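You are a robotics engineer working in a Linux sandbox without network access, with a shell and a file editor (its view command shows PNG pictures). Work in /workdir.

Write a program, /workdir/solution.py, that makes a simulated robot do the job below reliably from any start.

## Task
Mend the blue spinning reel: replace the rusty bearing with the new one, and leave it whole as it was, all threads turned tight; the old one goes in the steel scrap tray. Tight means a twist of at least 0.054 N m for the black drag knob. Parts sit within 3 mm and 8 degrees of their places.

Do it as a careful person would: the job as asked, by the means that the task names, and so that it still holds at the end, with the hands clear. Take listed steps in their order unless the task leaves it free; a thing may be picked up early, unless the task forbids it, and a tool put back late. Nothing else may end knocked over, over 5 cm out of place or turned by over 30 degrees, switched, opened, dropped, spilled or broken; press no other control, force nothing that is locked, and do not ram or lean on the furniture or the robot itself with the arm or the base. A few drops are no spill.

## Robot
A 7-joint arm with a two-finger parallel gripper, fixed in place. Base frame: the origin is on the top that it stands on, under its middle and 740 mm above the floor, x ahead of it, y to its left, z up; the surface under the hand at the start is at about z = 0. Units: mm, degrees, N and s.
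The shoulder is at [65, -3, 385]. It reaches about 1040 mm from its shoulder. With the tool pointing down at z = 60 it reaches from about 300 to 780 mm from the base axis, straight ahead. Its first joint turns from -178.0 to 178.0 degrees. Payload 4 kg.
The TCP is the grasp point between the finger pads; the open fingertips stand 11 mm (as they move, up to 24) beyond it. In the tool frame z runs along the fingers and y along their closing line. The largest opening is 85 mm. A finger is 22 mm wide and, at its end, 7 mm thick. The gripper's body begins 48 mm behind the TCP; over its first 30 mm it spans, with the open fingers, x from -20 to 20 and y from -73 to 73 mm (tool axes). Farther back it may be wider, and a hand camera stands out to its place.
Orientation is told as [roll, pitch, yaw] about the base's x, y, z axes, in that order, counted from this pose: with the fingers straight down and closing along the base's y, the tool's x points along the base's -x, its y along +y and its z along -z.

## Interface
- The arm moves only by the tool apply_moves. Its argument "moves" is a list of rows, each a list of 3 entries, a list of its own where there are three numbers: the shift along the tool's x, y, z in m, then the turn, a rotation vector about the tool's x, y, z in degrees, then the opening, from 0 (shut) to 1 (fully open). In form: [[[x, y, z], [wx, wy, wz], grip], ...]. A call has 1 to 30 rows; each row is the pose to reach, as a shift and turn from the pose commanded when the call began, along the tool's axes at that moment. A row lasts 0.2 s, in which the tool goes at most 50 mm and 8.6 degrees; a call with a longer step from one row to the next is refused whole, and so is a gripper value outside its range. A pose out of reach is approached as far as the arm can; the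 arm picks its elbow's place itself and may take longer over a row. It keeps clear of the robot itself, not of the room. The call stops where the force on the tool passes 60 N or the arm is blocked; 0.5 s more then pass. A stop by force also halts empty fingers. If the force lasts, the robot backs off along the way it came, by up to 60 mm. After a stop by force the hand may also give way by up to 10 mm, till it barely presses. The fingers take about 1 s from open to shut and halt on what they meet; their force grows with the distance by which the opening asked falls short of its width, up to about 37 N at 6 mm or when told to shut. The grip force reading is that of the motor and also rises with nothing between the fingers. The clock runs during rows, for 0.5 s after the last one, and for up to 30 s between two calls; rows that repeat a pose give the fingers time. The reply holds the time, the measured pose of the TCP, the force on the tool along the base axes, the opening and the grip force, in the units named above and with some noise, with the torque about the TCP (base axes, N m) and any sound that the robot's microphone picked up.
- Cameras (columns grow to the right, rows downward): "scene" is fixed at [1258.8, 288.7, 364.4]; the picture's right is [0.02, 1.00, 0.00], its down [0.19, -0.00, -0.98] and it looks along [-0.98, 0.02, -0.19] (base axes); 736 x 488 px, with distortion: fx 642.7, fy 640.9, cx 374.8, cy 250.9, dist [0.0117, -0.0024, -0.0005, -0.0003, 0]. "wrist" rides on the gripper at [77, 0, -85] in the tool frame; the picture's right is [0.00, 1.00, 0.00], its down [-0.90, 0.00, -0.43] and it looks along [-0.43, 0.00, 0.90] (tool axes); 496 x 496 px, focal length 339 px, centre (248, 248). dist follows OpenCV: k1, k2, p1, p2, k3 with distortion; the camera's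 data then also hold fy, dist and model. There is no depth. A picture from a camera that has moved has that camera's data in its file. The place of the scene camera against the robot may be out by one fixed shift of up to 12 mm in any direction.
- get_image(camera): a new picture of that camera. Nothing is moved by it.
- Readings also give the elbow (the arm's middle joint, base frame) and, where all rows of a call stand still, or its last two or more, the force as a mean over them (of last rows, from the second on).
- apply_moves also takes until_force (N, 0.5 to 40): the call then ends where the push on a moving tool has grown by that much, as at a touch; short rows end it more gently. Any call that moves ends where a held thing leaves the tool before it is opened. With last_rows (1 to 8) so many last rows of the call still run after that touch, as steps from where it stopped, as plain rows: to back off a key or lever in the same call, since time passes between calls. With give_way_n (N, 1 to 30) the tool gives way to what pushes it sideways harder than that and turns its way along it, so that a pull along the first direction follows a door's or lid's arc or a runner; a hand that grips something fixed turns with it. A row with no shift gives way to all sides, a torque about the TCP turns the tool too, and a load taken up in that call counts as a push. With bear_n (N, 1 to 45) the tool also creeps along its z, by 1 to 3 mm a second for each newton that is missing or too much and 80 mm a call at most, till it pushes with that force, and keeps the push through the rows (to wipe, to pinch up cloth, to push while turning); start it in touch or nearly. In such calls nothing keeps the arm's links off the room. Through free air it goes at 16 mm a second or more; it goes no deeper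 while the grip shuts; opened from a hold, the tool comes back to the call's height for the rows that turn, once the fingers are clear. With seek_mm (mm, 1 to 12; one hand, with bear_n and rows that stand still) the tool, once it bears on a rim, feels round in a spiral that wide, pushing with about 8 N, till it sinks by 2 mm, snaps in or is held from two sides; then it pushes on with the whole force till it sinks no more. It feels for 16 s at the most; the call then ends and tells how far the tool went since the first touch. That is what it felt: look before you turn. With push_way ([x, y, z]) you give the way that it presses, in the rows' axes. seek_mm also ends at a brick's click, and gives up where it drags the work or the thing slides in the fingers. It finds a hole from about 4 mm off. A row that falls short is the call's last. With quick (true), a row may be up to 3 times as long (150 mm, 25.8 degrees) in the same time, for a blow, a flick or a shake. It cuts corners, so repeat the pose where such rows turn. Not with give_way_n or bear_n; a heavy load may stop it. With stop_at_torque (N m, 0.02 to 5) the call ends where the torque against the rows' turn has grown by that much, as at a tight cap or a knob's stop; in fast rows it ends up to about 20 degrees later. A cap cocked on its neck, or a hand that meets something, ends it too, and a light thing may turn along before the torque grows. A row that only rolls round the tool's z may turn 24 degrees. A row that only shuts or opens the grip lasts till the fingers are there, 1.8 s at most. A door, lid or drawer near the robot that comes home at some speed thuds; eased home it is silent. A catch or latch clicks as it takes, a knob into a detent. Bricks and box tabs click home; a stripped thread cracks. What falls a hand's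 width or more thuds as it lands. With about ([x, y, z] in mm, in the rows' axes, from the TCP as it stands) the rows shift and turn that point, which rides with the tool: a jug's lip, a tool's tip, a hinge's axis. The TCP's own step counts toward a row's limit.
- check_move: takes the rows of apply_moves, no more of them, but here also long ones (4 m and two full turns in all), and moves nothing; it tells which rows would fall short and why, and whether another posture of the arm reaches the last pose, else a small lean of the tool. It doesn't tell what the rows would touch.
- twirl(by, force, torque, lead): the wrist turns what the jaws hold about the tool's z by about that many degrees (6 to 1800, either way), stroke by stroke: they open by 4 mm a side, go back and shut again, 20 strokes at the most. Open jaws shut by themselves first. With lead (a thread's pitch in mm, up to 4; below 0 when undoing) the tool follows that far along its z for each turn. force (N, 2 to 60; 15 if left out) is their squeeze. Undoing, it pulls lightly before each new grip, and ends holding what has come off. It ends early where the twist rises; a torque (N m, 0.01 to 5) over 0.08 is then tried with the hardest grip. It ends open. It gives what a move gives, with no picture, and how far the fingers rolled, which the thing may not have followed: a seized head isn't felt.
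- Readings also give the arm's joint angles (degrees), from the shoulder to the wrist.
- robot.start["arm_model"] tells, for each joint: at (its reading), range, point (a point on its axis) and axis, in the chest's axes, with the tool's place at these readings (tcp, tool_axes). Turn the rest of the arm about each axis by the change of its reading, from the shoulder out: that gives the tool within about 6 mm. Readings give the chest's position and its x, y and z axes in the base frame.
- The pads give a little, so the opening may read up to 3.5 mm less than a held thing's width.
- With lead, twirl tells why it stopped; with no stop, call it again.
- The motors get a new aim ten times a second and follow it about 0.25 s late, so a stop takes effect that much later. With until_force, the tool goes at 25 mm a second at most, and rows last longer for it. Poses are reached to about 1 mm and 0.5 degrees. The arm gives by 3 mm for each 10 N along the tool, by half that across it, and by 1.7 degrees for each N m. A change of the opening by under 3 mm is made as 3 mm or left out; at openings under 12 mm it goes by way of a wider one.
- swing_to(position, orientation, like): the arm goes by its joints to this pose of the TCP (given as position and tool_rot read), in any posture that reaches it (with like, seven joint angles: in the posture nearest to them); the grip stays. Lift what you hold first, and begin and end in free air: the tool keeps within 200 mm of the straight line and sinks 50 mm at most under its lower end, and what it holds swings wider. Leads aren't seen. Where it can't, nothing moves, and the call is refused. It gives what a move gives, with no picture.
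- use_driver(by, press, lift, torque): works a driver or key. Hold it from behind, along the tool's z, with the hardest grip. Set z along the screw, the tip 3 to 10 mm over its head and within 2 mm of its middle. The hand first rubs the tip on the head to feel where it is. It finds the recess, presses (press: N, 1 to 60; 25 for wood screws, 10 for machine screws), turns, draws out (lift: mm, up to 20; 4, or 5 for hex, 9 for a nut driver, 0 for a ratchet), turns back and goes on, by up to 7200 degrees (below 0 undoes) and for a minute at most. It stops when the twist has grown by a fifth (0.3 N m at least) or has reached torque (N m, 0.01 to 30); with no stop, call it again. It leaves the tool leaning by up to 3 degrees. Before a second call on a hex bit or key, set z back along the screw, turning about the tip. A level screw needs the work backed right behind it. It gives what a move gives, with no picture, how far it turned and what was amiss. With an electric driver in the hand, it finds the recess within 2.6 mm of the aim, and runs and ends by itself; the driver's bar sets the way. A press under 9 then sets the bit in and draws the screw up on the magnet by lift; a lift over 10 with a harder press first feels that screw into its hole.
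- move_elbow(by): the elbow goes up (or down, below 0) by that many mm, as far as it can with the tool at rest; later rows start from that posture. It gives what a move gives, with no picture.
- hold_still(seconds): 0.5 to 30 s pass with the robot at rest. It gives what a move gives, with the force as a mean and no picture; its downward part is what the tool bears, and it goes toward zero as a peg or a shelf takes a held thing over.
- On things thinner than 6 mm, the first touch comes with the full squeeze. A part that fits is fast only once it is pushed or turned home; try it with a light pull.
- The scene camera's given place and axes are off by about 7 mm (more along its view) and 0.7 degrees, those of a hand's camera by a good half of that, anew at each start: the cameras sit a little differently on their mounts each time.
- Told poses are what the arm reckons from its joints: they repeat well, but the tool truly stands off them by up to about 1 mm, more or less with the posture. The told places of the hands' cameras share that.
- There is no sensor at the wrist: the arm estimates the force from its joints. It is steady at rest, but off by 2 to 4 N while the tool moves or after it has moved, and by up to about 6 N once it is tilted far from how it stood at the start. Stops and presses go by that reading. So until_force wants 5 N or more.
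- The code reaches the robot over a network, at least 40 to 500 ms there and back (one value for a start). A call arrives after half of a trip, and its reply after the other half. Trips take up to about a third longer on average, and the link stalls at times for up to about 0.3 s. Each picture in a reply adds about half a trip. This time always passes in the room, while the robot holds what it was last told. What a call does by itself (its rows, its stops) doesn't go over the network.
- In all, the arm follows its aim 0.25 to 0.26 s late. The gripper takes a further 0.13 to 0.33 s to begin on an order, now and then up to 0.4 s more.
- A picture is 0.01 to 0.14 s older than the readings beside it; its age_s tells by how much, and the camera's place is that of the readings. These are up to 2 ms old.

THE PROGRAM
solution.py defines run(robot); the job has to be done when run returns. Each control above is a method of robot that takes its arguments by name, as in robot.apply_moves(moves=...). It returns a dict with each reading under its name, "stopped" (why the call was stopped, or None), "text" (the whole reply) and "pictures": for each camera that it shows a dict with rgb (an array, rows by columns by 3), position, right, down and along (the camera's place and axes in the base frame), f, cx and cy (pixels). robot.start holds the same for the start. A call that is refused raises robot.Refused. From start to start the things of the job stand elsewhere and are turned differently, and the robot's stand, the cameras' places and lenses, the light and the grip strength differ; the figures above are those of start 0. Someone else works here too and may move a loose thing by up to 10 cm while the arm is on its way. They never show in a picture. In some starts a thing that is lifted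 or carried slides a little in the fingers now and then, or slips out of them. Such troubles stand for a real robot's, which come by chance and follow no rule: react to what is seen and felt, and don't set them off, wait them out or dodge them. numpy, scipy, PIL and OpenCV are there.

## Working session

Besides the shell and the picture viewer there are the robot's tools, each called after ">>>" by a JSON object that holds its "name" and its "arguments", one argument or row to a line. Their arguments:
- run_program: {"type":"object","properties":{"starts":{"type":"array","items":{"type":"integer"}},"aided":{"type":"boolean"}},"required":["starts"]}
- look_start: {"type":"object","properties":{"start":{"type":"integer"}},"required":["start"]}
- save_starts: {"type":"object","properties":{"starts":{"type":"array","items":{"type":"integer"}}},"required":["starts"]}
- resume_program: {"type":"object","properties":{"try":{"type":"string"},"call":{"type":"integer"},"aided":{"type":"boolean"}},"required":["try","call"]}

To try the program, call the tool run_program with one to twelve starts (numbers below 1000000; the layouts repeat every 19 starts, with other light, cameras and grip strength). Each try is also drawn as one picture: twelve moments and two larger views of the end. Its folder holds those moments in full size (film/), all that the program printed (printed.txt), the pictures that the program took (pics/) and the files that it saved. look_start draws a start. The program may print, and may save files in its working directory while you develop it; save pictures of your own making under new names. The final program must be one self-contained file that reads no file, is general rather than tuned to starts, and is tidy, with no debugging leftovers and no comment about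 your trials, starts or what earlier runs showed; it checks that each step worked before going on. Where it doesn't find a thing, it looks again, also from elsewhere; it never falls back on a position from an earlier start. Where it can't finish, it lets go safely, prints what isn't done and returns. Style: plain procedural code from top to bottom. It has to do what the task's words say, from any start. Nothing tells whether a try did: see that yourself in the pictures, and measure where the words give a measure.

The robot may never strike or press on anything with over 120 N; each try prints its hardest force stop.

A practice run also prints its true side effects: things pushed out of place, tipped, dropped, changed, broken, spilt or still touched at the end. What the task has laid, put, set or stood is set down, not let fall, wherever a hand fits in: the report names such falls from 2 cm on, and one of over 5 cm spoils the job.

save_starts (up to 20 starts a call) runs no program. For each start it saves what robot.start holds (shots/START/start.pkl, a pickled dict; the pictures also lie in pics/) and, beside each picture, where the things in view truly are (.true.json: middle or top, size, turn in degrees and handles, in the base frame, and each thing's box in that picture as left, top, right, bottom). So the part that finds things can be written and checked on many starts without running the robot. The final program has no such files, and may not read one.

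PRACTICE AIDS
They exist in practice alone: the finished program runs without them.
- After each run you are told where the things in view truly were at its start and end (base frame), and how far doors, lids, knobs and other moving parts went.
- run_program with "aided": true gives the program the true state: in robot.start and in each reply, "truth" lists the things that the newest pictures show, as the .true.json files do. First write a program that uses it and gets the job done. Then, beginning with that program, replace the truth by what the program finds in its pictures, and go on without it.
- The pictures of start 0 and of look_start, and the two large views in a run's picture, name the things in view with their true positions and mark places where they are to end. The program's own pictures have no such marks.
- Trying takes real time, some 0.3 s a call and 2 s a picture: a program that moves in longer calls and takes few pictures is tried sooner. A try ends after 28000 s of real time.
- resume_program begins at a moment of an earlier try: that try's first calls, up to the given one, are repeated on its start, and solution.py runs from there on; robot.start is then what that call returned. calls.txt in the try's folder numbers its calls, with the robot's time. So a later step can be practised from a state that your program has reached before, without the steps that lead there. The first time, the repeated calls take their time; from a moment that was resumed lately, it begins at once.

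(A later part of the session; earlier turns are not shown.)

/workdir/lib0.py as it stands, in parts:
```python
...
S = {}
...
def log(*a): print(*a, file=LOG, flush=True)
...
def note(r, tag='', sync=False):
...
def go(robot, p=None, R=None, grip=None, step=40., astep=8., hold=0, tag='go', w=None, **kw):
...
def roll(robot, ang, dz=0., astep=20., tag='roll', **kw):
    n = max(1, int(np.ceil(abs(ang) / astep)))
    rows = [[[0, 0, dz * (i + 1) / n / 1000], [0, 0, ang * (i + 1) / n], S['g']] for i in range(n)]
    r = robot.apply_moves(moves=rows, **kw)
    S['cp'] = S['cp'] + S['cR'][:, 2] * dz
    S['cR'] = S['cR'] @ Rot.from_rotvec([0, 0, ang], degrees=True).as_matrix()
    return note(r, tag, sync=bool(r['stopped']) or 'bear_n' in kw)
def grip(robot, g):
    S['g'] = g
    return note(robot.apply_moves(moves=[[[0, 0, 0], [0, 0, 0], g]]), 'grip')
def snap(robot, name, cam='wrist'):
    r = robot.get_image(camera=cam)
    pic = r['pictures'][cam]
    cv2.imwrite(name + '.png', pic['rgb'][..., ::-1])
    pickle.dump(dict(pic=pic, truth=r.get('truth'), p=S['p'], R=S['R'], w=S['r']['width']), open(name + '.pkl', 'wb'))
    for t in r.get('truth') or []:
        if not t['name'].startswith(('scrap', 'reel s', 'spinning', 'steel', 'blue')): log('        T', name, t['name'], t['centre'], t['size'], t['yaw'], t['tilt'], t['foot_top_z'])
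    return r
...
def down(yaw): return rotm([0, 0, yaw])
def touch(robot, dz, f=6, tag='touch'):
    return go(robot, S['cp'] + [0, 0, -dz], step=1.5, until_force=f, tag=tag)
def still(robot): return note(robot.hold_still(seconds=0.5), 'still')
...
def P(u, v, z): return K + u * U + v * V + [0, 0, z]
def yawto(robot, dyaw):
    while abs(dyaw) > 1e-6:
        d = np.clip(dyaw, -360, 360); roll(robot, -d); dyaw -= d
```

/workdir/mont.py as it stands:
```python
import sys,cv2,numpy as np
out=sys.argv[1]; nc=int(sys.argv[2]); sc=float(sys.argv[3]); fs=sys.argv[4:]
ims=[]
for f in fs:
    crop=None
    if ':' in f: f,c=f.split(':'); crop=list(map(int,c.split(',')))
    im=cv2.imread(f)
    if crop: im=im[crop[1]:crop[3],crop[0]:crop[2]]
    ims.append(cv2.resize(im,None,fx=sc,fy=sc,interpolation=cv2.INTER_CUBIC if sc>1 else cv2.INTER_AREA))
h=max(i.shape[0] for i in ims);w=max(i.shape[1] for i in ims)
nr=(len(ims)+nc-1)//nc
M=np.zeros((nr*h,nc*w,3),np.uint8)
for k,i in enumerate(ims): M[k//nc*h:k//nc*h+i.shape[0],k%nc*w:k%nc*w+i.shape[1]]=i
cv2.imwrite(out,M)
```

View /workdir/m.png

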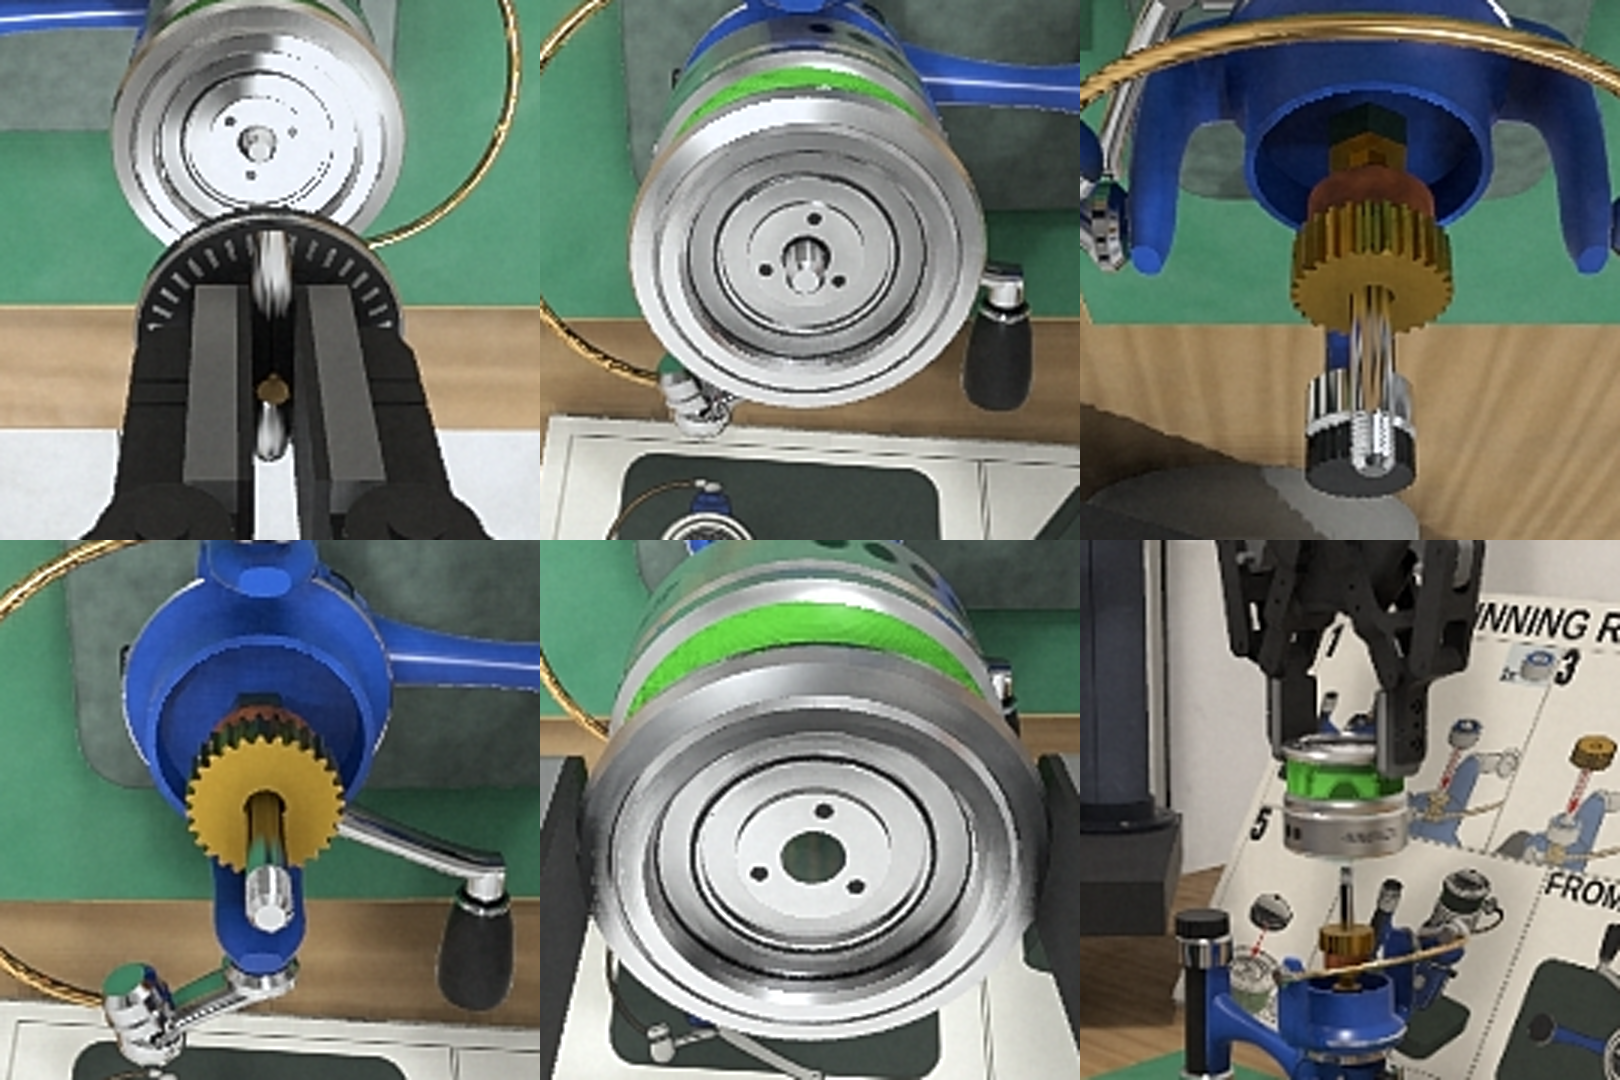

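```bash
cd /workdir; cat > body.py <<'EOF'
def tq(robot, tag):
    r = robot.hold_still(seconds=0.5)
    t = [x for x in robot.get_image(camera='wrist')['truth'] if 'knob' in x['name']][0] if tag else {}
    log('Q', r['tool_rot'][2], r['position'][2], 'Tz', r['torque'][2], 'Fz', r['contact_force'][2], r['width'], t.get('yaw'), t.get('foot_top_z'))
def run(robot):
    note(robot.start); S['g'] = 0.
    grip(robot, 0.25)
    go(robot, [407,315,201], down(-135))
    tq(robot,0); tq(robot,0); tq(robot,0)
    grip(robot, 0)
    tq(robot,1)
    for i in range(8):
        roll(robot, -5, astep=2); tq(robot,0)
    tq(robot,1)
    for i in range(40):
        roll(robot, 3 if i < 24 else 8, astep=1); tq(robot, i % 5 == 4)
EOF
cat lib0.py body.py > solution.py
```

```text
(no output)
```

>>> {"name": "resume_program", "arguments": {
  "try": "runs/003_start0",
  "call": 59,
  "aided": true
}}

```text
start 0: the program ran to its end; ended at 230 s after 114 calls; force stops 0; side effects: drag knob is still touched; picture: runs/006_start0/film.png
truly, at the start (base frame, mm): new bearing middle [489.0, 397.0, 18.0], turned 172.0 degrees; spool with green line middle [407.0, 315.0, 148.0], turned 45.0 degrees; black drag knob middle [407.0, 315.0, 177.0], turned 45.0 degrees; scrap top [573.0, 435.0, 18.0], turned -73.0 degrees; spinning reel leaflet middle [137.0, 423.0, 133.0], turned 40.0 degrees; blue spinning reel middle [368.0, 305.0, 94.0], turned 45.0 degrees; reel service board middle [410.0, 297.0, 7.0], turned 45.0 degrees
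truly, at the end (base frame, mm): new bearing middle [489.0, 398.0, 18.0], turned 172.0 degrees; spool with green line middle [406.0, 315.0, 148.0], turned 45.0 degrees; black drag knob middle [406.0, 315.0, 177.0], turned 45.0 degrees; scrap top [573.0, 435.0, 18.0], turned -73.0 degrees; blue spinning reel middle [368.0, 305.0, 94.0], turned 45.0 degrees; reel service board middle [410.0, 297.0, 7.0], turned 45.0 degrees; steel scrap tray middle [573.0, 435.0, 24.0], turned -73.0 degrees; spinning reel leaflet middle [137.0, 423.0, 133.0], turned 40.0 degrees
```

```bash
cd /workdir; d=$(ls -d runs/* | tail -1); echo $d; grep -E "^Q|>>" $d/log.txt | cut -c1-170
```

```text
runs/006_start0
Q -135.1 201.1 Tz -0.15 Fz 0.5 20.8 None None
Q -135.1 201.1 Tz -0.14 Fz 0.5 20.8 None None
Q -135.1 201.1 Tz -0.13 Fz 0.5 20.8 None None
Q -135.1 201.0 Tz -0.11 Fz 0.5 6.4 45.0 [169.0, 185.0]
Q -130.0 201.0 Tz -0.25 Fz -1.1 6.4 None None
Q -125.2 201.0 Tz -0.26 Fz -0.8 6.4 None None
Q -120.2 201.1 Tz -0.13 Fz 0.2 6.4 None None
Q -115.2 201.1 Tz -0.03 Fz -0.1 6.4 None None
Q -110.1 201.1 Tz -0.15 Fz -1.6 6.4 None None
Q -104.9 201.1 Tz -0.16 Fz 0.3 6.4 None None
Q -100.2 201.1 Tz -0.04 Fz 0.2 6.4 None None
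Q -94.8 201.1 Tz -0.13 Fz -0.9 6.4 None None
Q -94.8 201.1 Tz -0.14 Fz -0.8 6.4 85.0 [169.0, 185.0]
Q -97.9 201.1 Tz -0.07 Fz 0.2 6.4 None None
Q -100.7 201.1 Tz -0.06 Fz -0.1 6.4 None None
Q -103.9 201.1 Tz 0.0 Fz -0.5 6.4 None None
Q -107.0 201.1 Tz -0.11 Fz -0.2 6.4 None None
Q -110.0 201.1 Tz -0.02 Fz -0.4 6.4 70.0 [169.0, 185.0]
Q -113.0 201.1 Tz 0.0 Fz -0.4 6.4 None None
Q -115.8 201.1 Tz -0.04 Fz -1.2 6.4 None None
Q -118.9 201.1 Tz -0.1 Fz -0.7 6.4 None None
Q -121.8 201.1 Tz 0.01 Fz -1.0 6.4 None None
Q -125.0 201.0 Tz 0.01 Fz -1.2 6.4 55.0 [169.0, 185.0]
Q -127.9 201.0 Tz 0.0 Fz -0.6 6.4 None None
Q -130.7 201.0 Tz 0.0 Fz 0.3 6.4 None None
Q -133.8 201.0 Tz 0.05 Fz -0.7 6.7 None None
Q -136.0 201.0 Tz 0.45 Fz 0.1 6.7 None None
Q -138.5 201.1 Tz 0.67 Fz -0.6 8.0 45.0 [169.0, 185.0]
Q -141.1 201.1 Tz 0.87 Fz -0.4 8.8 None None
Q -144.4 201.1 Tz 0.72 Fz -0.6 9.9 None None
Q -147.1 201.1 Tz 0.95 Fz 0.3 11.2 None None
Q -149.9 201.1 Tz 0.9 Fz 0.3 12.5 None None
Q -153.0 201.1 Tz 1.05 Fz -0.2 13.6 45.0 [169.0, 185.0]
Q -155.7 201.1 Tz 1.15 Fz -0.7 14.7 None None
Q -158.7 201.0 Tz 1.1 Fz -1.4 16.3 None None
Q -161.5 201.0 Tz 1.36 Fz -0.6 17.6 None None
Q -165.2 201.0 Tz 0.96 Fz -0.3 19.2 None None
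Q -173.4 202.3 Tz 0.82 Fz -0.2 21.1 45.0 [169.0, 185.0]
Q 176.9 209.4 Tz -0.01 Fz 14.6 0.0 None None
Q 168.9 209.5 Tz -0.03 Fz 14.0 0.0 None None
Q 160.7 209.4 Tz -0.11 Fz 14.6 0.0 None None
Q 152.7 209.2 Tz 0.02 Fz 15.0 0.0 None None
     >> stopped in row 5: the held thing left the tool; the commanded pose is now the measured one
Q 148.3 209.4 Tz -0.12 Fz 0.4 0.0 45.0 [169.0, 185.0]
Q 140.3 209.6 Tz -0.14 Fz 0.0 0.0 None None
Q 132.3 209.5 Tz 0.01 Fz -1.6 0.0 None None
Q 124.5 209.4 Tz 0.04 Fz -1.9 0.0 None None
Q 116.4 209.6 Tz -0.07 Fz 0.0 0.0 None None
Q 108.5 209.5 Tz -0.11 Fz -0.7 0.0 45.0 [169.0, 185.0]
Q 100.5 209.6 Tz -0.08 Fz -0.9 0.0 None None
Q 92.5 209.5 Tz -0.03 Fz -1.3 0.0 None None
Q 84.2 209.5 Tz -0.09 Fz 0.0 0.0 None None
Q 76.6 209.7 Tz -0.05 Fz -0.9 0.0 None None
Q 68.5 209.4 Tz -0.13 Fz -0.5 0.0 45.0 [169.0, 185.0]
```

```bash
cd /workdir; tail -1 runs/005_start0/calls.txt; cat > body.py <<'EOF'
def run(robot):
    note(robot.start); S['g'] = 1.
    yawto(robot, -90)
    go(robot, P(0,0,210), down(135), grip=33/85)
    go(robot, P(0,0,138.5+24), step=20)
    grip(robot, 0)
    log('Q gear', S['p'], S['r']['width'])
    go(robot, P(0,0,210), step=4, until_force=10)
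    snap(robot, 'held_gear')
    for du, dv in [(0,0),(1,0),(-1,0),(0,1),(0,-1),(2,0),(0,2),(0,-2),(3,0),(0,3)]:
        go(robot, P(du,dv,203))
        r = touch(robot, 18)
        log('Q', du, dv, np.round([(S['p']-K)@U,(S['p']-K)@V,S['p'][2]],1), r['stopped'] is not None, r['contact_force'], r['width'])
        if r['stopped']:
            r = go(robot, bear_n=8, seek_mm=5, hold=3)
            log('Q   seek', np.round([(S['p']-K)@U,(S['p']-K)@V,S['p'][2]],1), r['time'], r['contact_force'], r['width'])
        snap(robot, f'g_{du}_{dv}')
        go(robot, S['cp']*[1,1,0] + [0,0,205], step=5)
EOF
cat lib0.py body.py > solution.py
```

```text
169 255.1 s apply_moves
```

>>> {"name": "resume_program", "arguments": {
  "try": "runs/005_start0",
  "call": 169,
  "aided": true
}}

```text
start 0: the program ran to its end; ended at 474 s after 56 calls; force stops 1, the hardest at 68 N; side effects: none; picture: runs/007_start0/film.png
truly, at the start (base frame, mm): new bearing middle [489.0, 397.0, 18.0], turned 172.0 degrees; spool with green line middle [407.0, 315.0, 148.0], turned 45.0 degrees; black drag knob middle [407.0, 315.0, 177.0], turned 45.0 degrees; scrap top [573.0, 435.0, 18.0], turned -73.0 degrees; spinning reel leaflet middle [137.0, 423.0, 133.0], turned 40.0 degrees; blue spinning reel middle [368.0, 305.0, 94.0], turned 45.0 degrees; reel service board middle [410.0, 297.0, 7.0], turned 45.0 degrees
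truly, at the end (base frame, mm): new bearing middle [489.0, 398.0, 18.0], turned 172.0 degrees; spool with green line middle [405.0, 314.0, 148.0], turned 42.0 degrees; black drag knob middle [410.0, 170.0, 22.0], turned -94.0 degrees; scrap top [573.0, 435.0, 18.0], turned -73.0 degrees; blue spinning reel middle [368.0, 306.0, 94.0], turned 45.0 degrees; reel service board middle [410.0, 297.0, 7.0], turned 45.0 degrees; steel scrap tray middle [573.0, 435.0, 24.0], turned -73.0 degrees; spinning reel leaflet middle [137.0, 423.0, 133.0], turned 40.0 degrees
```

```bash
cd /workdir; d=$(ls -d runs/* | tail -1); echo $d; grep -E "^Q|>>|T .*gear \[" $d/log.txt | grep -v "as much as was asked" | cut -c1-300
```

```text
runs/007_start0
     >> stops so far: 1, the hardest at 68 N | stopped in row 3: the force on the tool passed its limit at 68 N (the readings are from after the stop); the commanded pose is now the measured one
     >> stops so far: 1, the hardest at 68 N
Q gear [408.3 313.9 196.6] 5.6
     >> stops so far: 1, the hardest at 68 N
Q 0 0 [1.300e+00 1.000e-01 1.989e+02] True [0.8, -1.5, 0.2] 0.0
     >> the tool went since the first touch: [1.7, 1.4, 0.0] | stops so far: 1, the hardest at 68 N
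Q   seek [3.300e+00 1.000e-01 1.988e+02] 286.3 [-1.9, -2.6, 6.5] 0.0
     >> stops so far: 1, the hardest at 68 N
     >> stops so far: 1, the hardest at 68 N
Q 1 0 [  1.7  -0.6 198.8] True [0.2, -0.6, 0.2] 0.0
     >> the tool went since the first touch: [1.1, 4.3, 0.0] | stops so far: 1, the hardest at 68 N
Q   seek [  5.7   1.6 199. ] 307.1 [-3.2, -3.0, 8.0] 0.0
     >> stops so far: 1, the hardest at 68 N
     >> stops so far: 1, the hardest at 68 N
Q -1 0 [ -0.8  -1.3 198.9] True [-0.2, -0.5, 0.6] 0.0
     >> the tool went since the first touch: [-2.0, -2.1, 0.0] | stops so far: 1, the hardest at 68 N
Q   seek [ -3.7  -1.6 198.8] 327.8 [1.6, -2.3, 9.5] 0.0
     >> stops so far: 1, the hardest at 68 N
     >> stops so far: 1, the hardest at 68 N
Q 0 1 [ -2.    4.  198.9] True [-1.2, -1.7, 0.5] 0.0
     >> the tool went since the first touch: [-0.4, -3.0, -0.1] | stops so far: 1, the hardest at 68 N
Q   seek [ -4.2   2.  198.8] 348.4 [1.6, 1.1, 8.4] 0.0
     >> stops so far: 1, the hardest at 68 N
     >> stops so far: 1, the hardest at 68 N
Q 0 -1 [ -3.   -0.  198.7] True [-0.8, -1.0, 0.6] 0.0
     >> the tool went since the first touch: [0.7, -4.7, -0.1] | stops so far: 1, the hardest at 68 N
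Q   seek [ -5.6  -3.6 198.7] 368.9 [3.6, 0.6, 7.6] 0.0
     >> stops so far: 1, the hardest at 68 N
     >> stops so far: 1, the hardest at 68 N
Q 2 0 [ -0.2   1.3 198.9] True [0.3, -0.2, 0.8] 0.0
     >> the tool went since the first touch: [-3.0, -1.7, -0.1] | stops so far: 1, the hardest at 68 N
Q   seek [ -3.7   2.3 198.7] 389.6 [1.5, -1.8, 8.5] 0.0
     >> stops so far: 1, the hardest at 68 N
     >> stops so far: 1, the hardest at 68 N
Q 0 2 [ -1.7   4.2 198.8] True [0.3, -0.9, 1.2] 0.0
     >> the tool went since the first touch: [-1.6, -3.0, -0.1] | stops so far: 1, the hardest at 68 N
Q   seek [ -4.7   3.  198.9] 410.3 [3.1, -0.3, 7.3] 0.0
     >> stops so far: 1, the hardest at 68 N
     >> stops so far: 1, the hardest at 68 N
Q 0 -2 [ -2.8   0.2 199. ] True [0.1, -1.3, 0.5] 0.0
     >> the tool went since the first touch: [1.0, -4.7, -0.1] | stops so far: 1, the hardest at 68 N
Q   seek [ -5.4  -3.7 198.7] 431.0 [2.5, 0.9, 6.1] 0.0
     >> stops so far: 1, the hardest at 68 N
     >> stops so far: 1, the hardest at 68 N
Q 3 0 [1.000e-01 6.000e-01 1.989e+02] True [-0.1, -1.0, -0.1] 0.0
     >> the tool went since the first touch: [-3.8, 1.0, 0.0] | stops so far: 1, the hardest at 68 N
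Q   seek [ -1.6   3.7 198.9] 451.7 [2.9, -4.5, 8.3] 0.0
     >> stops so far: 1, the hardest at 68 N
     >> stops so far: 1, the hardest at 68 N
Q 0 3 [ -1.6   5.8 198.9] True [-0.4, -1.4, -0.2] 0.0
     >> the tool went since the first touch: [0.0, -2.6, 0.0] | stops so far: 1, the hardest at 68 N
Q   seek [ -3.3   3.9 198.9] 472.3 [0.6, 3.0, 6.7] 0.0
     >> stops so far: 1, the hardest at 68 N
```

```bash
cd /workdir; cat >> lib0.py <<'EOF'
np.set_printoptions(suppress=True, precision=2)
def uvz(): return np.round([(S['p']-K)@U,(S['p']-K)@V,S['p'][2]],1)
def fine(robot, p):
    for i in range(4):
        e = np.array(p) - S['p']
        if np.linalg.norm(e[:2]) < 0.3: break
        go(robot, S['cp'] + e * [0.8, 0.8, 0], tag='fine')
def park(robot, u, v, z, w):
    go(robot, P(u, v, S['cp'][2]))
    go(robot, P(u, v, z + 6))
    touch(robot, 14)
    log('Q parked', uvz(), S['r']['width'])
    grip(robot, w / 85)
    go(robot, P(u, v, 225))
EOF
cat > body.py <<'EOF'
def run(robot):
    note(robot.start); S['g'] = 1.
    go(robot, P(0,0,260))
    yawto(robot, -135)
    go(robot, P(0,0,215), grip=24/85)
    go(robot, P(0,0,201))
    grip(robot, 0)
    roll(robot, -90, dz=-.25)
    for k in range(14):
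        grip(robot, 46/85)
        roll(robot, 180)
        grip(robot, 0)
        roll(robot, -180, dz=-.5)
        z = S['p'][2]
        go(robot, S['cp'] + [0,0,2], tag='pull')
        log('Q', k, uvz(), S['p'][2] - z, S['r']['contact_force'], S['r']['width'])
        if S['p'][2] - z > 1.2: break
        go(robot, S['cp'] + [0,0,-2])
    go(robot, P(0,0,225), step=5)
    yawto(robot, -180)
    park(robot, -100, -105, 46, 30)
    go(robot, P(0,0,225), grip=75/85)
    go(robot, P(0,0,180), step=20)
    grip(robot, 0)
    go(robot, P(0,0,240), step=8)
    park(robot, -30, -105, 70, 75)
    go(robot, P(0,0,210), down(135), grip=33/85)
    go(robot, P(0,0,138.5+24), step=20)
    grip(robot, 0)
    log('Q gear', uvz(), S['r']['width'])
    go(robot, P(0,0,210), step=8)
    snap(robot, 'held_gear')
    for du, dv in [(0,0),(1,0),(-1,0),(0,1),(0,-1),(2,0),(0,2),(0,-2),(3,0),(0,3)]:
        go(robot, P(du,dv,203)); fine(robot, P(du,dv,203))
        a = uvz()
        r = touch(robot, 18)
        log('Q', du, dv, a, uvz(), r['stopped'] is not None, r['contact_force'], r['width'])
        if r['stopped']:
            r = go(robot, bear_n=8, seek_mm=5, hold=3)
            log('Q   seek', uvz(), r['time'], r['contact_force'], r['width'])
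        snap(robot, f'g_{du}_{dv}')
        go(robot, S['cp']*[1,1,0] + [0,0,205], step=5)
EOF
cat lib0.py body.py > solution.py
```

```text
(no output)
```

>>> {"name": "run_program", "arguments": {
  "starts": [0],
  "aided": true
}}

```text
start 0: the program ran to its end; ended at 286 s after 158 calls; force stops 0; side effects: click gear is still touched; picture: runs/008_start0/film.png
truly, at the start (base frame, mm): new bearing middle [489.0, 397.0, 18.0], turned 172.0 degrees; spool with green line middle [407.0, 315.0, 148.0], turned 45.0 degrees; black drag knob middle [407.0, 315.0, 177.0], turned 45.0 degrees; scrap top [573.0, 435.0, 18.0], turned -73.0 degrees; spinning reel leaflet middle [137.0, 423.0, 133.0], turned 40.0 degrees; blue spinning reel middle [368.0, 305.0, 94.0], turned 45.0 degrees; reel service board middle [410.0, 297.0, 7.0], turned 45.0 degrees
truly, at the end (base frame, mm): new bearing middle [490.0, 397.0, 18.0], turned 172.0 degrees; brass click gear middle [407.0, 315.0, 185.0], turned 44.0 degrees; spool with green line middle [459.0, 219.0, 38.0], turned 45.0 degrees; black drag knob middle [410.0, 170.0, 22.0], turned -45.0 degrees; rusty bearing middle [407.0, 315.0, 133.0], turned 45.0 degrees; scrap top [574.0, 435.0, 18.0], turned -73.0 degrees; blue spinning reel middle [369.0, 305.0, 94.0], turned 45.0 degrees; reel service board middle [410.0, 297.0, 7.0], turned 45.0 degrees; steel scrap tray middle [574.0, 435.0, 24.0], turned -73.0 degrees; spinning reel leaflet middle [137.0, 423.0, 133.0], turned 40.0 degrees
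```

```bash
cd /workdir; d=$(ls -d runs/* | tail -1); echo $d; grep -E "^Q|>>|T .*gear \[" $d/log.txt | grep -v "as much as was asked" | cut -c1-300
```

```text
runs/008_start0
Q 0 [ -0.1  -0.5 201.3] 0.0 [-1.1, -2.1, -4.1] 6.7
Q 1 [  0.   -0.6 202.3] 0.0 [-0.6, -2.5, -5.4] 6.4
Q 2 [  0.1  -0.6 202.5] 0.0 [-1.3, -2.8, -5.1] 6.7
Q 3 [  0.1  -0.1 203.4] 0.0 [-0.7, -4.0, -4.3] 6.4
Q 4 [ -0.   -0.4 203.5] 0.0 [-0.5, -2.1, -5.9] 6.7
Q 5 [  0.1  -0.2 204.3] 0.0 [0.6, -0.1, -5.9] 6.4
Q 6 [  0.4  -1.1 204.6] 0.09999999999999432 [1.3, -1.5, -5.0] 6.7
Q 7 [  0.1  -1.1 204.9] 0.0 [2.4, -1.2, -2.3] 6.4
Q 8 [  0.1  -0.5 205.7] 0.0 [0.4, 1.0, -5.2] 6.7
Q 9 [  0.1  -0.1 208.3] 1.6000000000000227 [-0.1, -1.2, -0.9] 6.4
Q parked [ -99.2 -105.1   46.1] 6.4
Q parked [ -30.3 -104.9   69.2] 56.3
Q gear [ -0.1   0.6 162.3] 24.3
        T held_gear brass click gear [406.0, 314.0, 189.0] [24.0, 24.0, 9.0] 45.0 0 [185.0, 194.0]
Q 0 0 [ -0.3   0.  203.3] [ -0.    0.3 184.9] False [0.4, -0.2, -0.2] 24.3
        T g_0_0 brass click gear [407.0, 314.0, 164.0] [24.0, 24.0, 9.0] 45.0 0 [160.0, 168.0]
Q 1 0 [  1.3   0.4 202.7] [  0.5   0.5 190.7] True [-0.8, -1.8, -0.2] 24.3
     >> the tool went since the first touch: [-0.2, -0.7, 0.1] | stopped in row 4: it sank and bears again, or is held from two sides; the commanded pose is now the measured one
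Q   seek [  0.1   0.2 162.3] 175.8 [0.0, -0.3, 0.3] 24.3
        T g_1_0 brass click gear [407.0, 314.0, 141.0] [24.0, 24.0, 9.0] 45.0 1 [137.0, 146.0]
Q -1 0 [ -1.1  -0.1 203. ] [ -0.4  -0.1 185.6] False [1.3, 2.7, 0.3] 24.3
        T g_-1_0 brass click gear [407.0, 314.0, 165.0] [24.0, 24.0, 9.0] 45.0 1 [160.0, 170.0]
Q 0 1 [ -0.4   0.8 202.6] [ -0.3   0.6 185. ] False [1.8, -0.7, -1.2] 24.3
        T g_0_1 brass click gear [406.0, 315.0, 164.0] [24.0, 24.0, 9.0] 45.0 1 [160.0, 169.0]
Q 0 -1 [ -0.6  -1.1 203.2] [ -0.4  -0.2 191.2] True [-1.0, 0.1, 1.0] 24.3
     >> the tool went since the first touch: [-0.1, -0.2, -0.2]
Q   seek [ -0.4  -0.1 161.9] 220.5 [-1.5, 1.9, 12.5] 24.3
        T g_0_-1 brass click gear [407.0, 314.0, 141.0] [24.0, 24.0, 9.0] 45.0 1 [137.0, 146.0]
Q 2 0 [  1.3   0.1 198.2] [  1.6   0.3 198.4] True [-2.0, -1.7, 0.9] 24.3
     >> the tool went since the first touch: [-1.3, -0.8, -36.3] | stopped in row 4: it sank and bears again, or is held from two sides; the commanded pose is now the measured one
Q   seek [ -0.1   0.5 162. ] 234.6 [-0.6, -1.0, 0.1] 24.3
        T g_2_0 brass click gear [407.0, 315.0, 142.0] [24.0, 24.0, 9.0] 45.0 1 [137.0, 146.0]
Q 0 2 [  0.1   2.  203.2] [ -0.2   0.9 190.9] True [-0.4, -1.5, 1.1] 24.3
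     >> the tool went since the first touch: [0.3, -0.3, -28.7] | stopped in row 4: it sank and bears again, or is held from two sides; the commanded pose is now the measured one
Q   seek [ -0.3   0.4 162.1] 244.7 [0.2, -0.6, 0.3] 24.3
        T g_0_2 brass click gear [407.0, 315.0, 141.0] [24.0, 24.0, 9.0] 45.0 1 [137.0, 146.0]
Q 0 -2 [ -0.1  -2.2 202.8] [  0.1  -0.6 191. ] True [-1.3, 0.9, 1.2] 24.3
     >> the tool went since the first touch: [-0.5, 0.5, -28.7] | stopped in row 4: it sank and bears again, or is held from two sides; the commanded pose is now the measured one
Q   seek [  0.1   0.2 162.1] 255.4 [-0.7, -0.3, 1.0] 24.3
        T g_0_-2 brass click gear [407.0, 315.0, 141.0] [24.0, 24.0, 9.0] 44.0 0 [137.0, 146.0]
Q 3 0 [  3.    0.7 202.6] [  3.1  -0.1 199.5] True [-0.4, -1.6, 0.7] 24.3
     >> the tool went since the first touch: [-2.7, -2.4, -37.3] | stopped in row 4: it sank and bears again, or is held from two sides; the commanded pose is now the measured one
Q   seek [  0.4   0.4 162. ] 270.9 [-0.1, -1.0, 0.1] 24.3
        T g_3_0 brass click gear [407.0, 315.0, 141.0] [24.0, 24.0, 9.0] 44.0 0 [137.0, 146.0]
Q 0 3 [ -0.2   3.  202.2] [ -0.1   2.9 199.3] True [0.3, -0.6, 0.1] 24.3
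     >> the tool went since the first touch: [1.7, -1.7, -37.4] | stopped in row 4: it sank and bears again, or is held from two sides; the commanded pose is now the measured one
Q   seek [  0.4   0.4 162. ] 282.9 [0.2, -1.0, -0.3] 24.3
        T g_0_3 brass click gear [407.0, 315.0, 141.0] [24.0, 24.0, 9.0] 44.0 0 [137.0, 146.0]
```

```bash
cd /workdir; tail -1 runs/008_start0/calls.txt; cat > body.py <<'EOF'
def T(robot, name, tag):
    return [x for x in snap(robot, tag)['truth'] if name in x['name']][0]
def pick(robot, name, w, ztip, tag):
    c = np.array(T(robot, name, tag + '_far')['centre']) * [1, 1, 0]
    go(robot, c + [0,0,225], grip=w/85)
    go(robot, c + [0,0,ztip+35])
    snap(robot, tag + '_hover')
    go(robot, c + [0,0,ztip], step=20)
    grip(robot, 0)
    log('Q pick', name, S['p'], S['r']['width'])
def insert(robot, ztop, du, dv, depth):
    go(robot, P(du,dv,ztop+4), step=20); fine(robot, P(du,dv,ztop+4))
    r = touch(robot, depth)
    log('Q ins', uvz(), r['stopped'] is not None, r['contact_force'], r['width'])
    r = go(robot, bear_n=8, seek_mm=5, hold=3)
    log('Q   seek', uvz(), r['time'], r['contact_force'], r['width'])
def run(robot):
    note(robot.start); S['g'] = 0.
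    go(robot, P(0,0,212))
    park(robot, 30, -105, 36, 36)
    go(robot, P(0,0,210), down(135), grip=32/85)
    snap(robot, 'rusty_on')
    go(robot, P(0,0,129.5+24), step=20)
    grip(robot, 0)
    log('Q rusty', uvz(), S['r']['width'])
    go(robot, P(0,0,212), step=8)
    snap(robot, 'held_rusty')
    go(robot, [573,435,212])
    go(robot, [573,435,100])
    snap(robot, 'over_tray')
    go(robot, [573,435,48])
    touch(robot, 14, 5)
    log('Q tray', S['p'])
    grip(robot, 30/85)
    go(robot, [573,435,110])
    snap(robot, 'in_tray')
    go(robot, [573,435,212])
    go(robot, P(0,0,212))
    snap(robot, 'bare')
    pick(robot, 'new bear', 34, 15.5+24.4, 'new')
    go(robot, S['cp']*[1,1,0]+[0,0,212]); go(robot, P(0,0,212))
    snap(robot, 'held_new')
    insert(robot, 199.5, 2, 0, 18)
    grip(robot, 32/85); go(robot, P(0,0,212))
    snap(robot, 'new_on')
    pick(robot, 'gear', 38, 15.5+24.2, 'gear')
    go(robot, S['cp']*[1,1,0]+[0,0,212]); go(robot, P(0,0,212))
    insert(robot, 199.5, 0, 0, 18)
    grip(robot, 34/85); go(robot, P(0,0,240))
    snap(robot, 'gear_on')
    pick(robot, 'spool', 75, 70, 'spool')
    go(robot, S['cp']*[1,1,0]+[0,0,240]); go(robot, P(0,0,240))
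    insert(robot, 229, 0, 2.5, 40)
    grip(robot, 75/85); go(robot, P(0,0,240))
    snap(robot, 'spool_on')
    yawto(robot, 0)
    pick(robot, 'knob', 24, 46, 'knob')
    go(robot, S['cp']*[1,1,0]+[0,0,220]); go(robot, P(0,0,220))
    snap(robot, 'held_knob')
EOF
cat lib0.py body.py > solution.py
```

```text
158 285.5 s apply_moves
```

>>> {"name": "resume_program", "arguments": {
  "try": "runs/008_start0",
  "call": 158,
  "aided": true
}}

```text
start 0: the program ran to its end; ended at 412 s after 85 calls; force stops 0; side effects: drag knob is still touched; picture: runs/009_start0/film.png
truly, at the start (base frame, mm): new bearing middle [489.0, 397.0, 18.0], turned 172.0 degrees; spool with green line middle [407.0, 315.0, 148.0], turned 45.0 degrees; black drag knob middle [407.0, 315.0, 177.0], turned 45.0 degrees; scrap top [573.0, 435.0, 18.0], turned -73.0 degrees; spinning reel leaflet middle [137.0, 423.0, 133.0], turned 40.0 degrees; blue spinning reel middle [368.0, 305.0, 94.0], turned 45.0 degrees; reel service board middle [410.0, 297.0, 7.0], turned 45.0 degrees
truly, at the end (base frame, mm): spool with green line middle [408.0, 315.0, 148.0], turned 45.0 degrees; black drag knob middle [408.0, 314.0, 196.0], turned -44.0 degrees; rusty bearing middle [571.0, 434.0, 22.0], turned 41.0 degrees; scrap top [574.0, 435.0, 18.0], turned -73.0 degrees; blue spinning reel middle [369.0, 305.0, 94.0], turned 45.0 degrees; reel service board middle [410.0, 297.0, 7.0], turned 45.0 degrees; steel scrap tray middle [574.0, 435.0, 24.0], turned -73.0 degrees; spinning reel leaflet middle [137.0, 423.0, 133.0], turned 40.0 degrees
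```

```bash
cd /workdir; d=$(ls -d runs/* | tail -1); echo $d; grep -E "^Q|>>|T (held_knob|new_on|gear_on)" $d/log.txt | grep -v "as much as was asked" | cut -c1-200; python3 mont.py m.png 4 1 $d/{rusty_on,held_rusty,in_tray,new_hover,held_new,new_on,gear_hover,spool_hover}.png; tail -1 $d/calls.txt
```

```text
runs/009_start0
Q parked [  31.  -105.5   43.1] 24.3
Q rusty [ -0.1   0.2 153. ] 20.0
Q tray [571.8 435.8  43. ]
Q pick new bear [490.2 395.8  40. ] 19.5
Q ins [  1.9  -0.1 200.3] True [-0.1, -0.4, 0.5] 19.5
     >> the tool went since the first touch: [0.2, -3.0, -46.2] | stopped in row 4: it sank and bears again, or is held from two sides; the commanded pose is now the measured one
Q   seek [  0.3  -2.1 154.1] 335.4 [0.1, -1.7, 2.0] 19.5
        T new_on new bearing [407.0, 315.0, 133.0] [20.0, 20.0, 9.0] 172.0 0 [128.0, 137.0]
        T new_on brass click gear [502.0, 262.0, 18.0] [24.0, 24.0, 9.0] 44.0 0 [14.0, 23.0]
        T new_on spool with green line [456.0, 216.0, 38.0] [57.0, 55.0, 47.0] 45.0 0 [14.0, 61.0]
        T new_on black drag knob [410.0, 170.0, 22.0] [35.0, 35.0, 16.0] -45.0 0 [14.0, 30.0]
        T new_on rusty bearing [571.0, 434.0, 22.0] [20.0, 20.0, 9.0] 41.0 0 [18.0, 27.0]
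Q pick gear [503.2 263.7  43.3] 24.3
Q ins [  0.4   0.4 184.9] False [-1.0, -0.4, -0.1] 24.3
     >> the tool went since the first touch: [-0.3, -0.7, 0.2] | stopped in row 4: it sank and bears again, or is held from two sides; the commanded pose is now the measured one
Q   seek [ -0.3   0.1 166.4] 365.9 [1.1, -0.2, 0.9] 24.3
        T gear_on new bearing [407.0, 315.0, 133.0] [20.0, 20.0, 9.0] 172.0 0 [128.0, 137.0]
        T gear_on brass click gear [407.0, 314.0, 141.0] [24.0, 24.0, 9.0] 44.0 0 [137.0, 146.0]
        T gear_on spool with green line [456.0, 216.0, 38.0] [57.0, 55.0, 47.0] 45.0 0 [14.0, 61.0]
        T gear_on black drag knob [410.0, 170.0, 22.0] [35.0, 35.0, 16.0] -45.0 0 [14.0, 30.0]
        T gear_on rusty bearing [571.0, 434.0, 22.0] [20.0, 20.0, 9.0] 41.0 0 [18.0, 27.0]
Q pick spool [455.  216.2  70.4] 56.3
Q ins [  0.8   1.8 193.1] False [-0.4, -3.0, -1.0] 56.3
     >> the tool went since the first touch: [1.3, -1.2, 0.0] | stopped in row 4: it sank and bears again, or is held from two sides; the commanded pose is now the measured one
Q   seek [  0.7   0.3 181.2] 398.6 [-0.3, -0.3, -0.6] 56.3
Q pick knob [410. 169.  46.] 6.7
        T held_knob new bearing [407.0, 315.0, 133.0] [20.0, 20.0, 9.0] 173.0 0 [128.0, 137.0]
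        T held_knob spool with green line [408.0, 315.0, 148.0] [57.0, 55.0, 47.0] 45.0 0 [125.0, 172.0]
        T held_knob black drag knob [408.0, 314.0, 196.0] [35.0, 35.0, 16.0] -44.0 0 [188.0, 204.0]
        T held_knob rusty bearing [571.0, 434.0, 22.0] [20.0, 20.0, 9.0] 41.0 0 [18.0, 27.0]
243 411.6 s get_image
```

View /workdir/m.png

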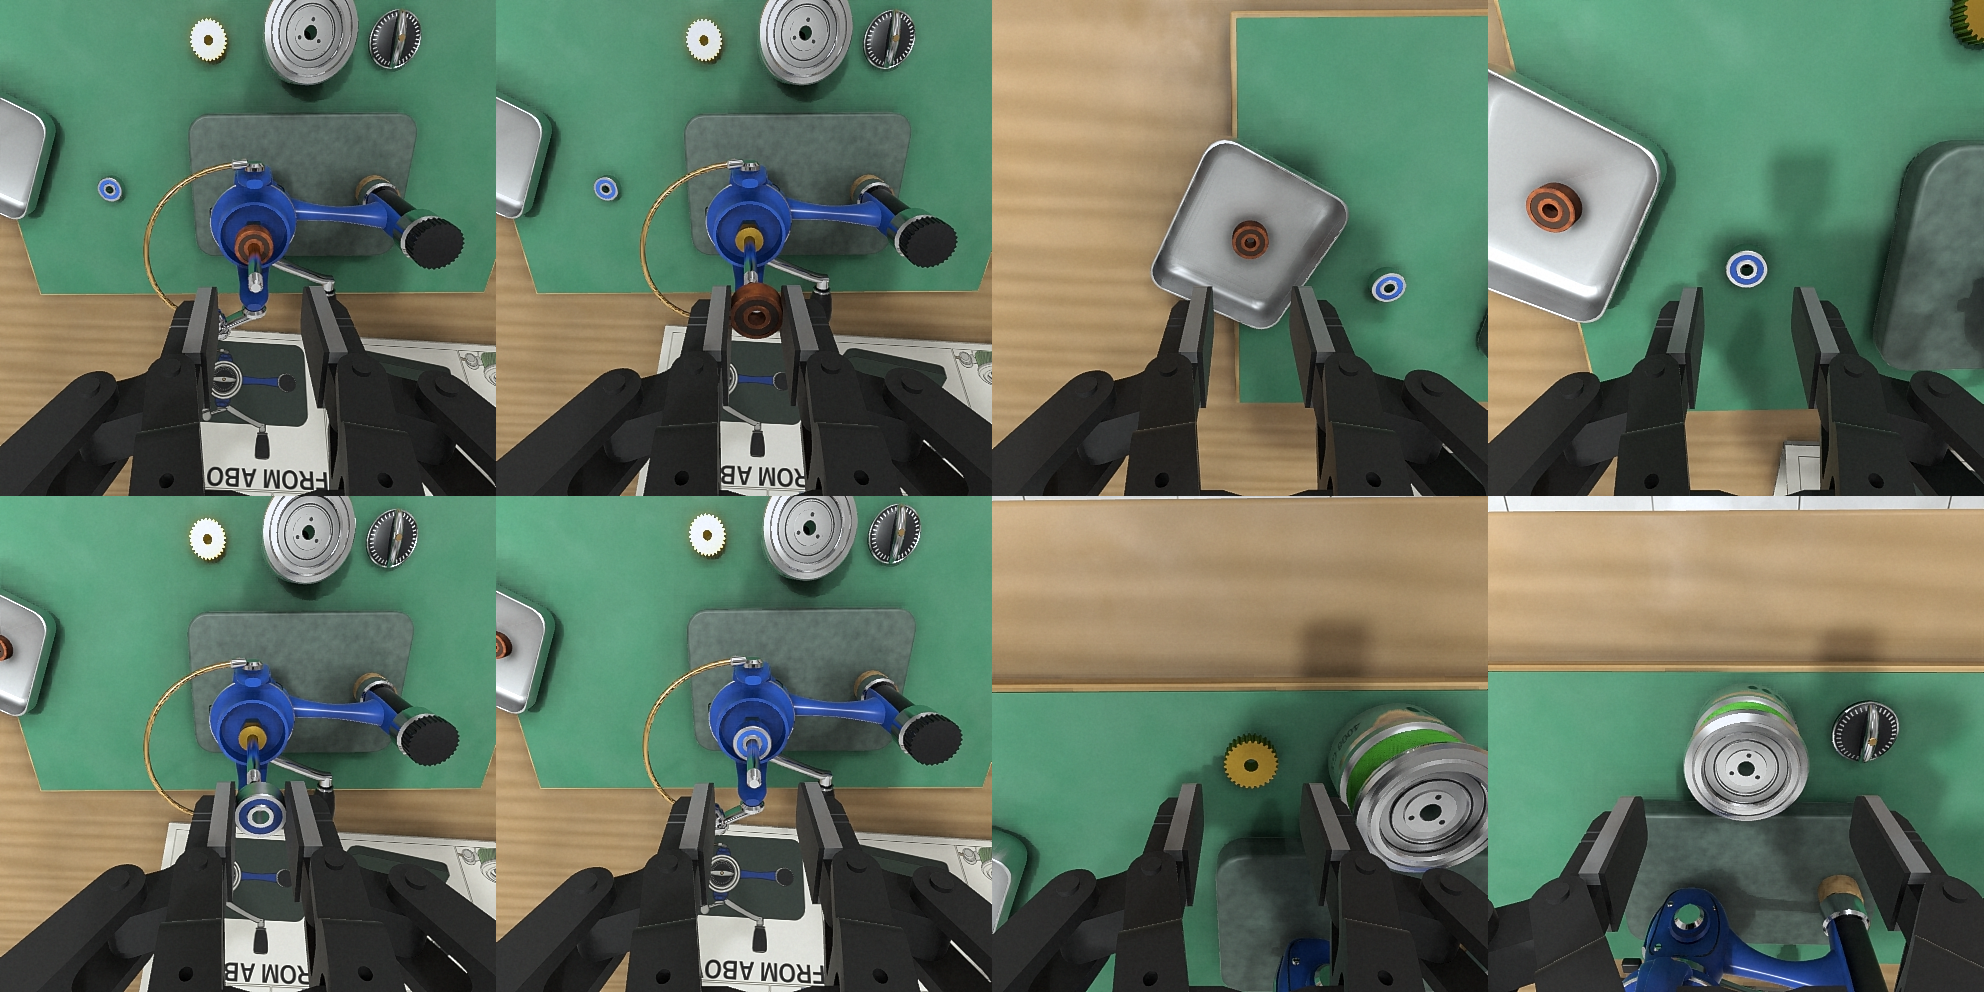

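```bash
cd /workdir; cat > body.py <<'EOF'
def Q(robot, tag):
    r = S['r']
    t = [x for x in robot.get_image(camera='wrist')['truth'] if 'knob' in x['name']][0]
    log('Q', tag, uvz(), r['tool_rot'], 'Tz', r['torque'][2], 'F', r['contact_force'], r['width'], r['joint angles'][6], '|', t['centre'], t['yaw'], t['tilt'], t['foot_top_z'])
def run(robot):
    note(robot.start); S['g'] = 0.
    go(robot, P(0,0,212)); fine(robot, P(0,0,212))
    Q(robot, 'above')
    touch(robot, 12, 5); Q(robot, 'touch')
    go(robot, bear_n=5, hold=4); Q(robot, 'bear')
    for i in range(4):
        roll(robot, 45, astep=8, bear_n=5); Q(robot, 'r')
    go(robot, S['cp'] + [0,0,2]); Q(robot, 'pull')
    go(robot, S['cp'] + [0,0,-2])
    for k in range(13):
        grip(robot, 46/85)
        roll(robot, -180)
        grip(robot, 0)
        r = roll(robot, 180, dz=.5, astep=8, stop_at_torque=0.2); Q(robot, 's')
        if r['stopped']: break
    for i in range(3):
        roll(robot, 1, astep=1); still(robot); Q(robot, 't')
EOF
cat lib0.py body.py > solution.py
```

```text
(no output)
```

>>> {"name": "resume_program", "arguments": {
  "try": "runs/009_start0",
  "call": 243,
  "aided": true
}}

```text
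start 0: the program ran to its end; ended at 562 s after 75 calls; force stops 0; side effects: drag knob is still touched; picture: runs/010_start0/film.png
truly, at the start (base frame, mm): new bearing middle [489.0, 397.0, 18.0], turned 172.0 degrees; spool with green line middle [407.0, 315.0, 148.0], turned 45.0 degrees; black drag knob middle [407.0, 315.0, 177.0], turned 45.0 degrees; scrap top [573.0, 435.0, 18.0], turned -73.0 degrees; spinning reel leaflet middle [137.0, 423.0, 133.0], turned 40.0 degrees; blue spinning reel middle [368.0, 305.0, 94.0], turned 45.0 degrees; reel service board middle [410.0, 297.0, 7.0], turned 45.0 degrees
truly, at the end (base frame, mm): spool with green line middle [408.0, 317.0, 148.0], turned 39.0 degrees; black drag knob middle [409.0, 317.0, 177.0], turned 96.0 degrees; rusty bearing middle [570.0, 433.0, 22.0], turned 41.0 degrees; scrap top [573.0, 434.0, 18.0], turned -73.0 degrees; blue spinning reel middle [370.0, 311.0, 94.0], turned 40.0 degrees; reel service board middle [409.0, 296.0, 7.0], turned 45.0 degrees; steel scrap tray middle [573.0, 434.0, 24.0], turned -73.0 degrees; spinning reel leaflet middle [137.0, 423.0, 133.0], turned 40.0 degrees
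```

```bash
cd /workdir; d=$(ls -d runs/* | tail -1); echo $d; grep -E "^Q|>>" $d/log.txt | grep -v "as much as was asked; the commanded pose now lies" | cut -c1-200
```

```text
runs/010_start0
     >> taken
Q above [  0.6   0.1 211.8] [-1.4, -1.5, 135.5] Tz -0.07 F [-0.6, 0.1, -0.8] 6.4 -48.8 | [407.0, 315.0, 188.0] -44.0 0 [180.0, 195.0]
Q touch [  0.1  -0.1 206.4] [-1.4, -1.5, 135.5] Tz -0.05 F [0.5, 1.3, 0.8] 6.7 -48.4 | [407.0, 315.0, 182.0] -44.0 0 [174.0, 190.0]
Q bear [  0.1  -0.1 206.4] [-1.4, -1.5, 135.5] Tz -0.07 F [-0.6, 0.5, 4.9] 6.7 -48.4 | [407.0, 315.0, 182.0] -44.0 0 [174.0, 190.0]
Q r [  0.4  -0.1 206.2] [-0.2, -1.8, 90.3] Tz -0.12 F [-0.6, -2.3, 5.0] 6.4 -88.3 | [407.0, 315.0, 182.0] -90.0 0 [174.0, 190.0]
Q r [  0.4  -0.4 206.1] [1.1, -1.8, 45.2] Tz 0.05 F [1.7, -0.6, 3.5] 6.4 -128.4 | [407.0, 315.0, 182.0] -135.0 0 [174.0, 190.0]
Q r [  0.2  -0.6 205.9] [1.9, -0.7, 0.3] Tz -0.03 F [-0.9, -1.2, 3.2] 6.7 -169.7 | [407.0, 315.0, 182.0] -180.0 0 [174.0, 189.0]
     >> out of reach, approached as far as the arm can: row 3 (row 3: joint 7 at its end (1 is at the shoulder); short by 0.0 mm and 6.0 degrees)
Q r [  4.5   1.6 206.1] [2.3, -0.3, -16.4] Tz -0.08 F [4.5, 7.5, 0.0] 6.7 -176.7 | [408.0, 320.0, 182.0] 164.0 0 [174.0, 189.0]
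Q pull [  4.    1.5 206.4] [2.4, -0.2, -16.4] Tz -0.06 F [4.8, 8.0, -3.5] 6.7 -175.7 | [408.0, 319.0, 182.0] 164.0 0 [174.0, 190.0]
Q s [  3.9  -0.8 205.5] [2.5, -0.1, -16.3] Tz -0.06 F [9.0, 4.7, 0.0] 6.7 -175.2 | [410.0, 318.0, 181.0] -16.0 0 [173.0, 189.0]
Q s [  4.4  -3.3 206.1] [2.4, -0.3, -16.6] Tz 0.05 F [11.9, 3.5, -0.7] 6.7 -175.5 | [409.0, 317.0, 181.0] 163.0 0 [173.0, 189.0]
Q s [  4.2  -2.9 205.3] [2.5, -0.2, -16.3] Tz -0.17 F [10.6, 3.8, -1.6] 6.7 -175.2 | [410.0, 317.0, 181.0] -16.0 0 [173.0, 189.0]
Q s [  4.   -2.6 204.5] [2.3, -0.3, -16.5] Tz -0.13 F [11.7, 2.2, -0.1] 6.7 -175.4 | [409.0, 317.0, 180.0] 164.0 0 [172.0, 188.0]
Q s [  4.1  -2.5 203.7] [2.4, -0.3, -16.4] Tz -0.14 F [10.7, 2.0, -0.2] 6.7 -175.3 | [409.0, 317.0, 180.0] -16.0 0 [172.0, 187.0]
Q s [  3.6  -2.6 203.2] [2.4, -0.3, -16.6] Tz -0.18 F [11.2, 4.4, -1.5] 6.7 -175.4 | [409.0, 317.0, 179.0] 163.0 0 [171.0, 187.0]
Q s [  4.1  -2.5 202.6] [2.3, -0.2, -16.6] Tz -0.13 F [10.1, 3.1, 0.7] 6.7 -175.5 | [409.0, 317.0, 178.0] -17.0 0 [170.0, 186.0]
Q s [  3.4  -2.1 202.2] [2.4, -0.3, -16.3] Tz -0.1 F [10.0, 5.4, 0.4] 6.7 -175.2 | [409.0, 317.0, 178.0] 164.0 0 [170.0, 185.0]
     >> stopped in row 9: the torque grew by the amount asked; the commanded pose is now the measured one
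Q s [  4.2   1.3 201.8] [-0.8, -1.9, 99.5] Tz -0.18 F [-0.7, -0.7, -1.2] 6.4 -105.9 | [409.0, 317.0, 177.0] 99.0 0 [170.0, 185.0]
Q t [  4.3   1.2 201.8] [-0.8, -1.9, 98.5] Tz -0.17 F [-0.7, 0.2, -1.0] 6.4 -106.8 | [409.0, 317.0, 177.0] 98.0 0 [170.0, 185.0]
Q t [  4.3   1.2 201.8] [-0.7, -1.9, 97.5] Tz -0.11 F [-0.5, -0.2, -1.4] 6.4 -107.6 | [409.0, 317.0, 177.0] 97.0 0 [170.0, 185.0]
Q t [  4.3   1.2 201.8] [-0.7, -1.9, 96.5] Tz -0.07 F [0.3, -0.2, -0.2] 6.4 -108.4 | [409.0, 317.0, 177.0] 96.0 0 [170.0, 185.0]
```

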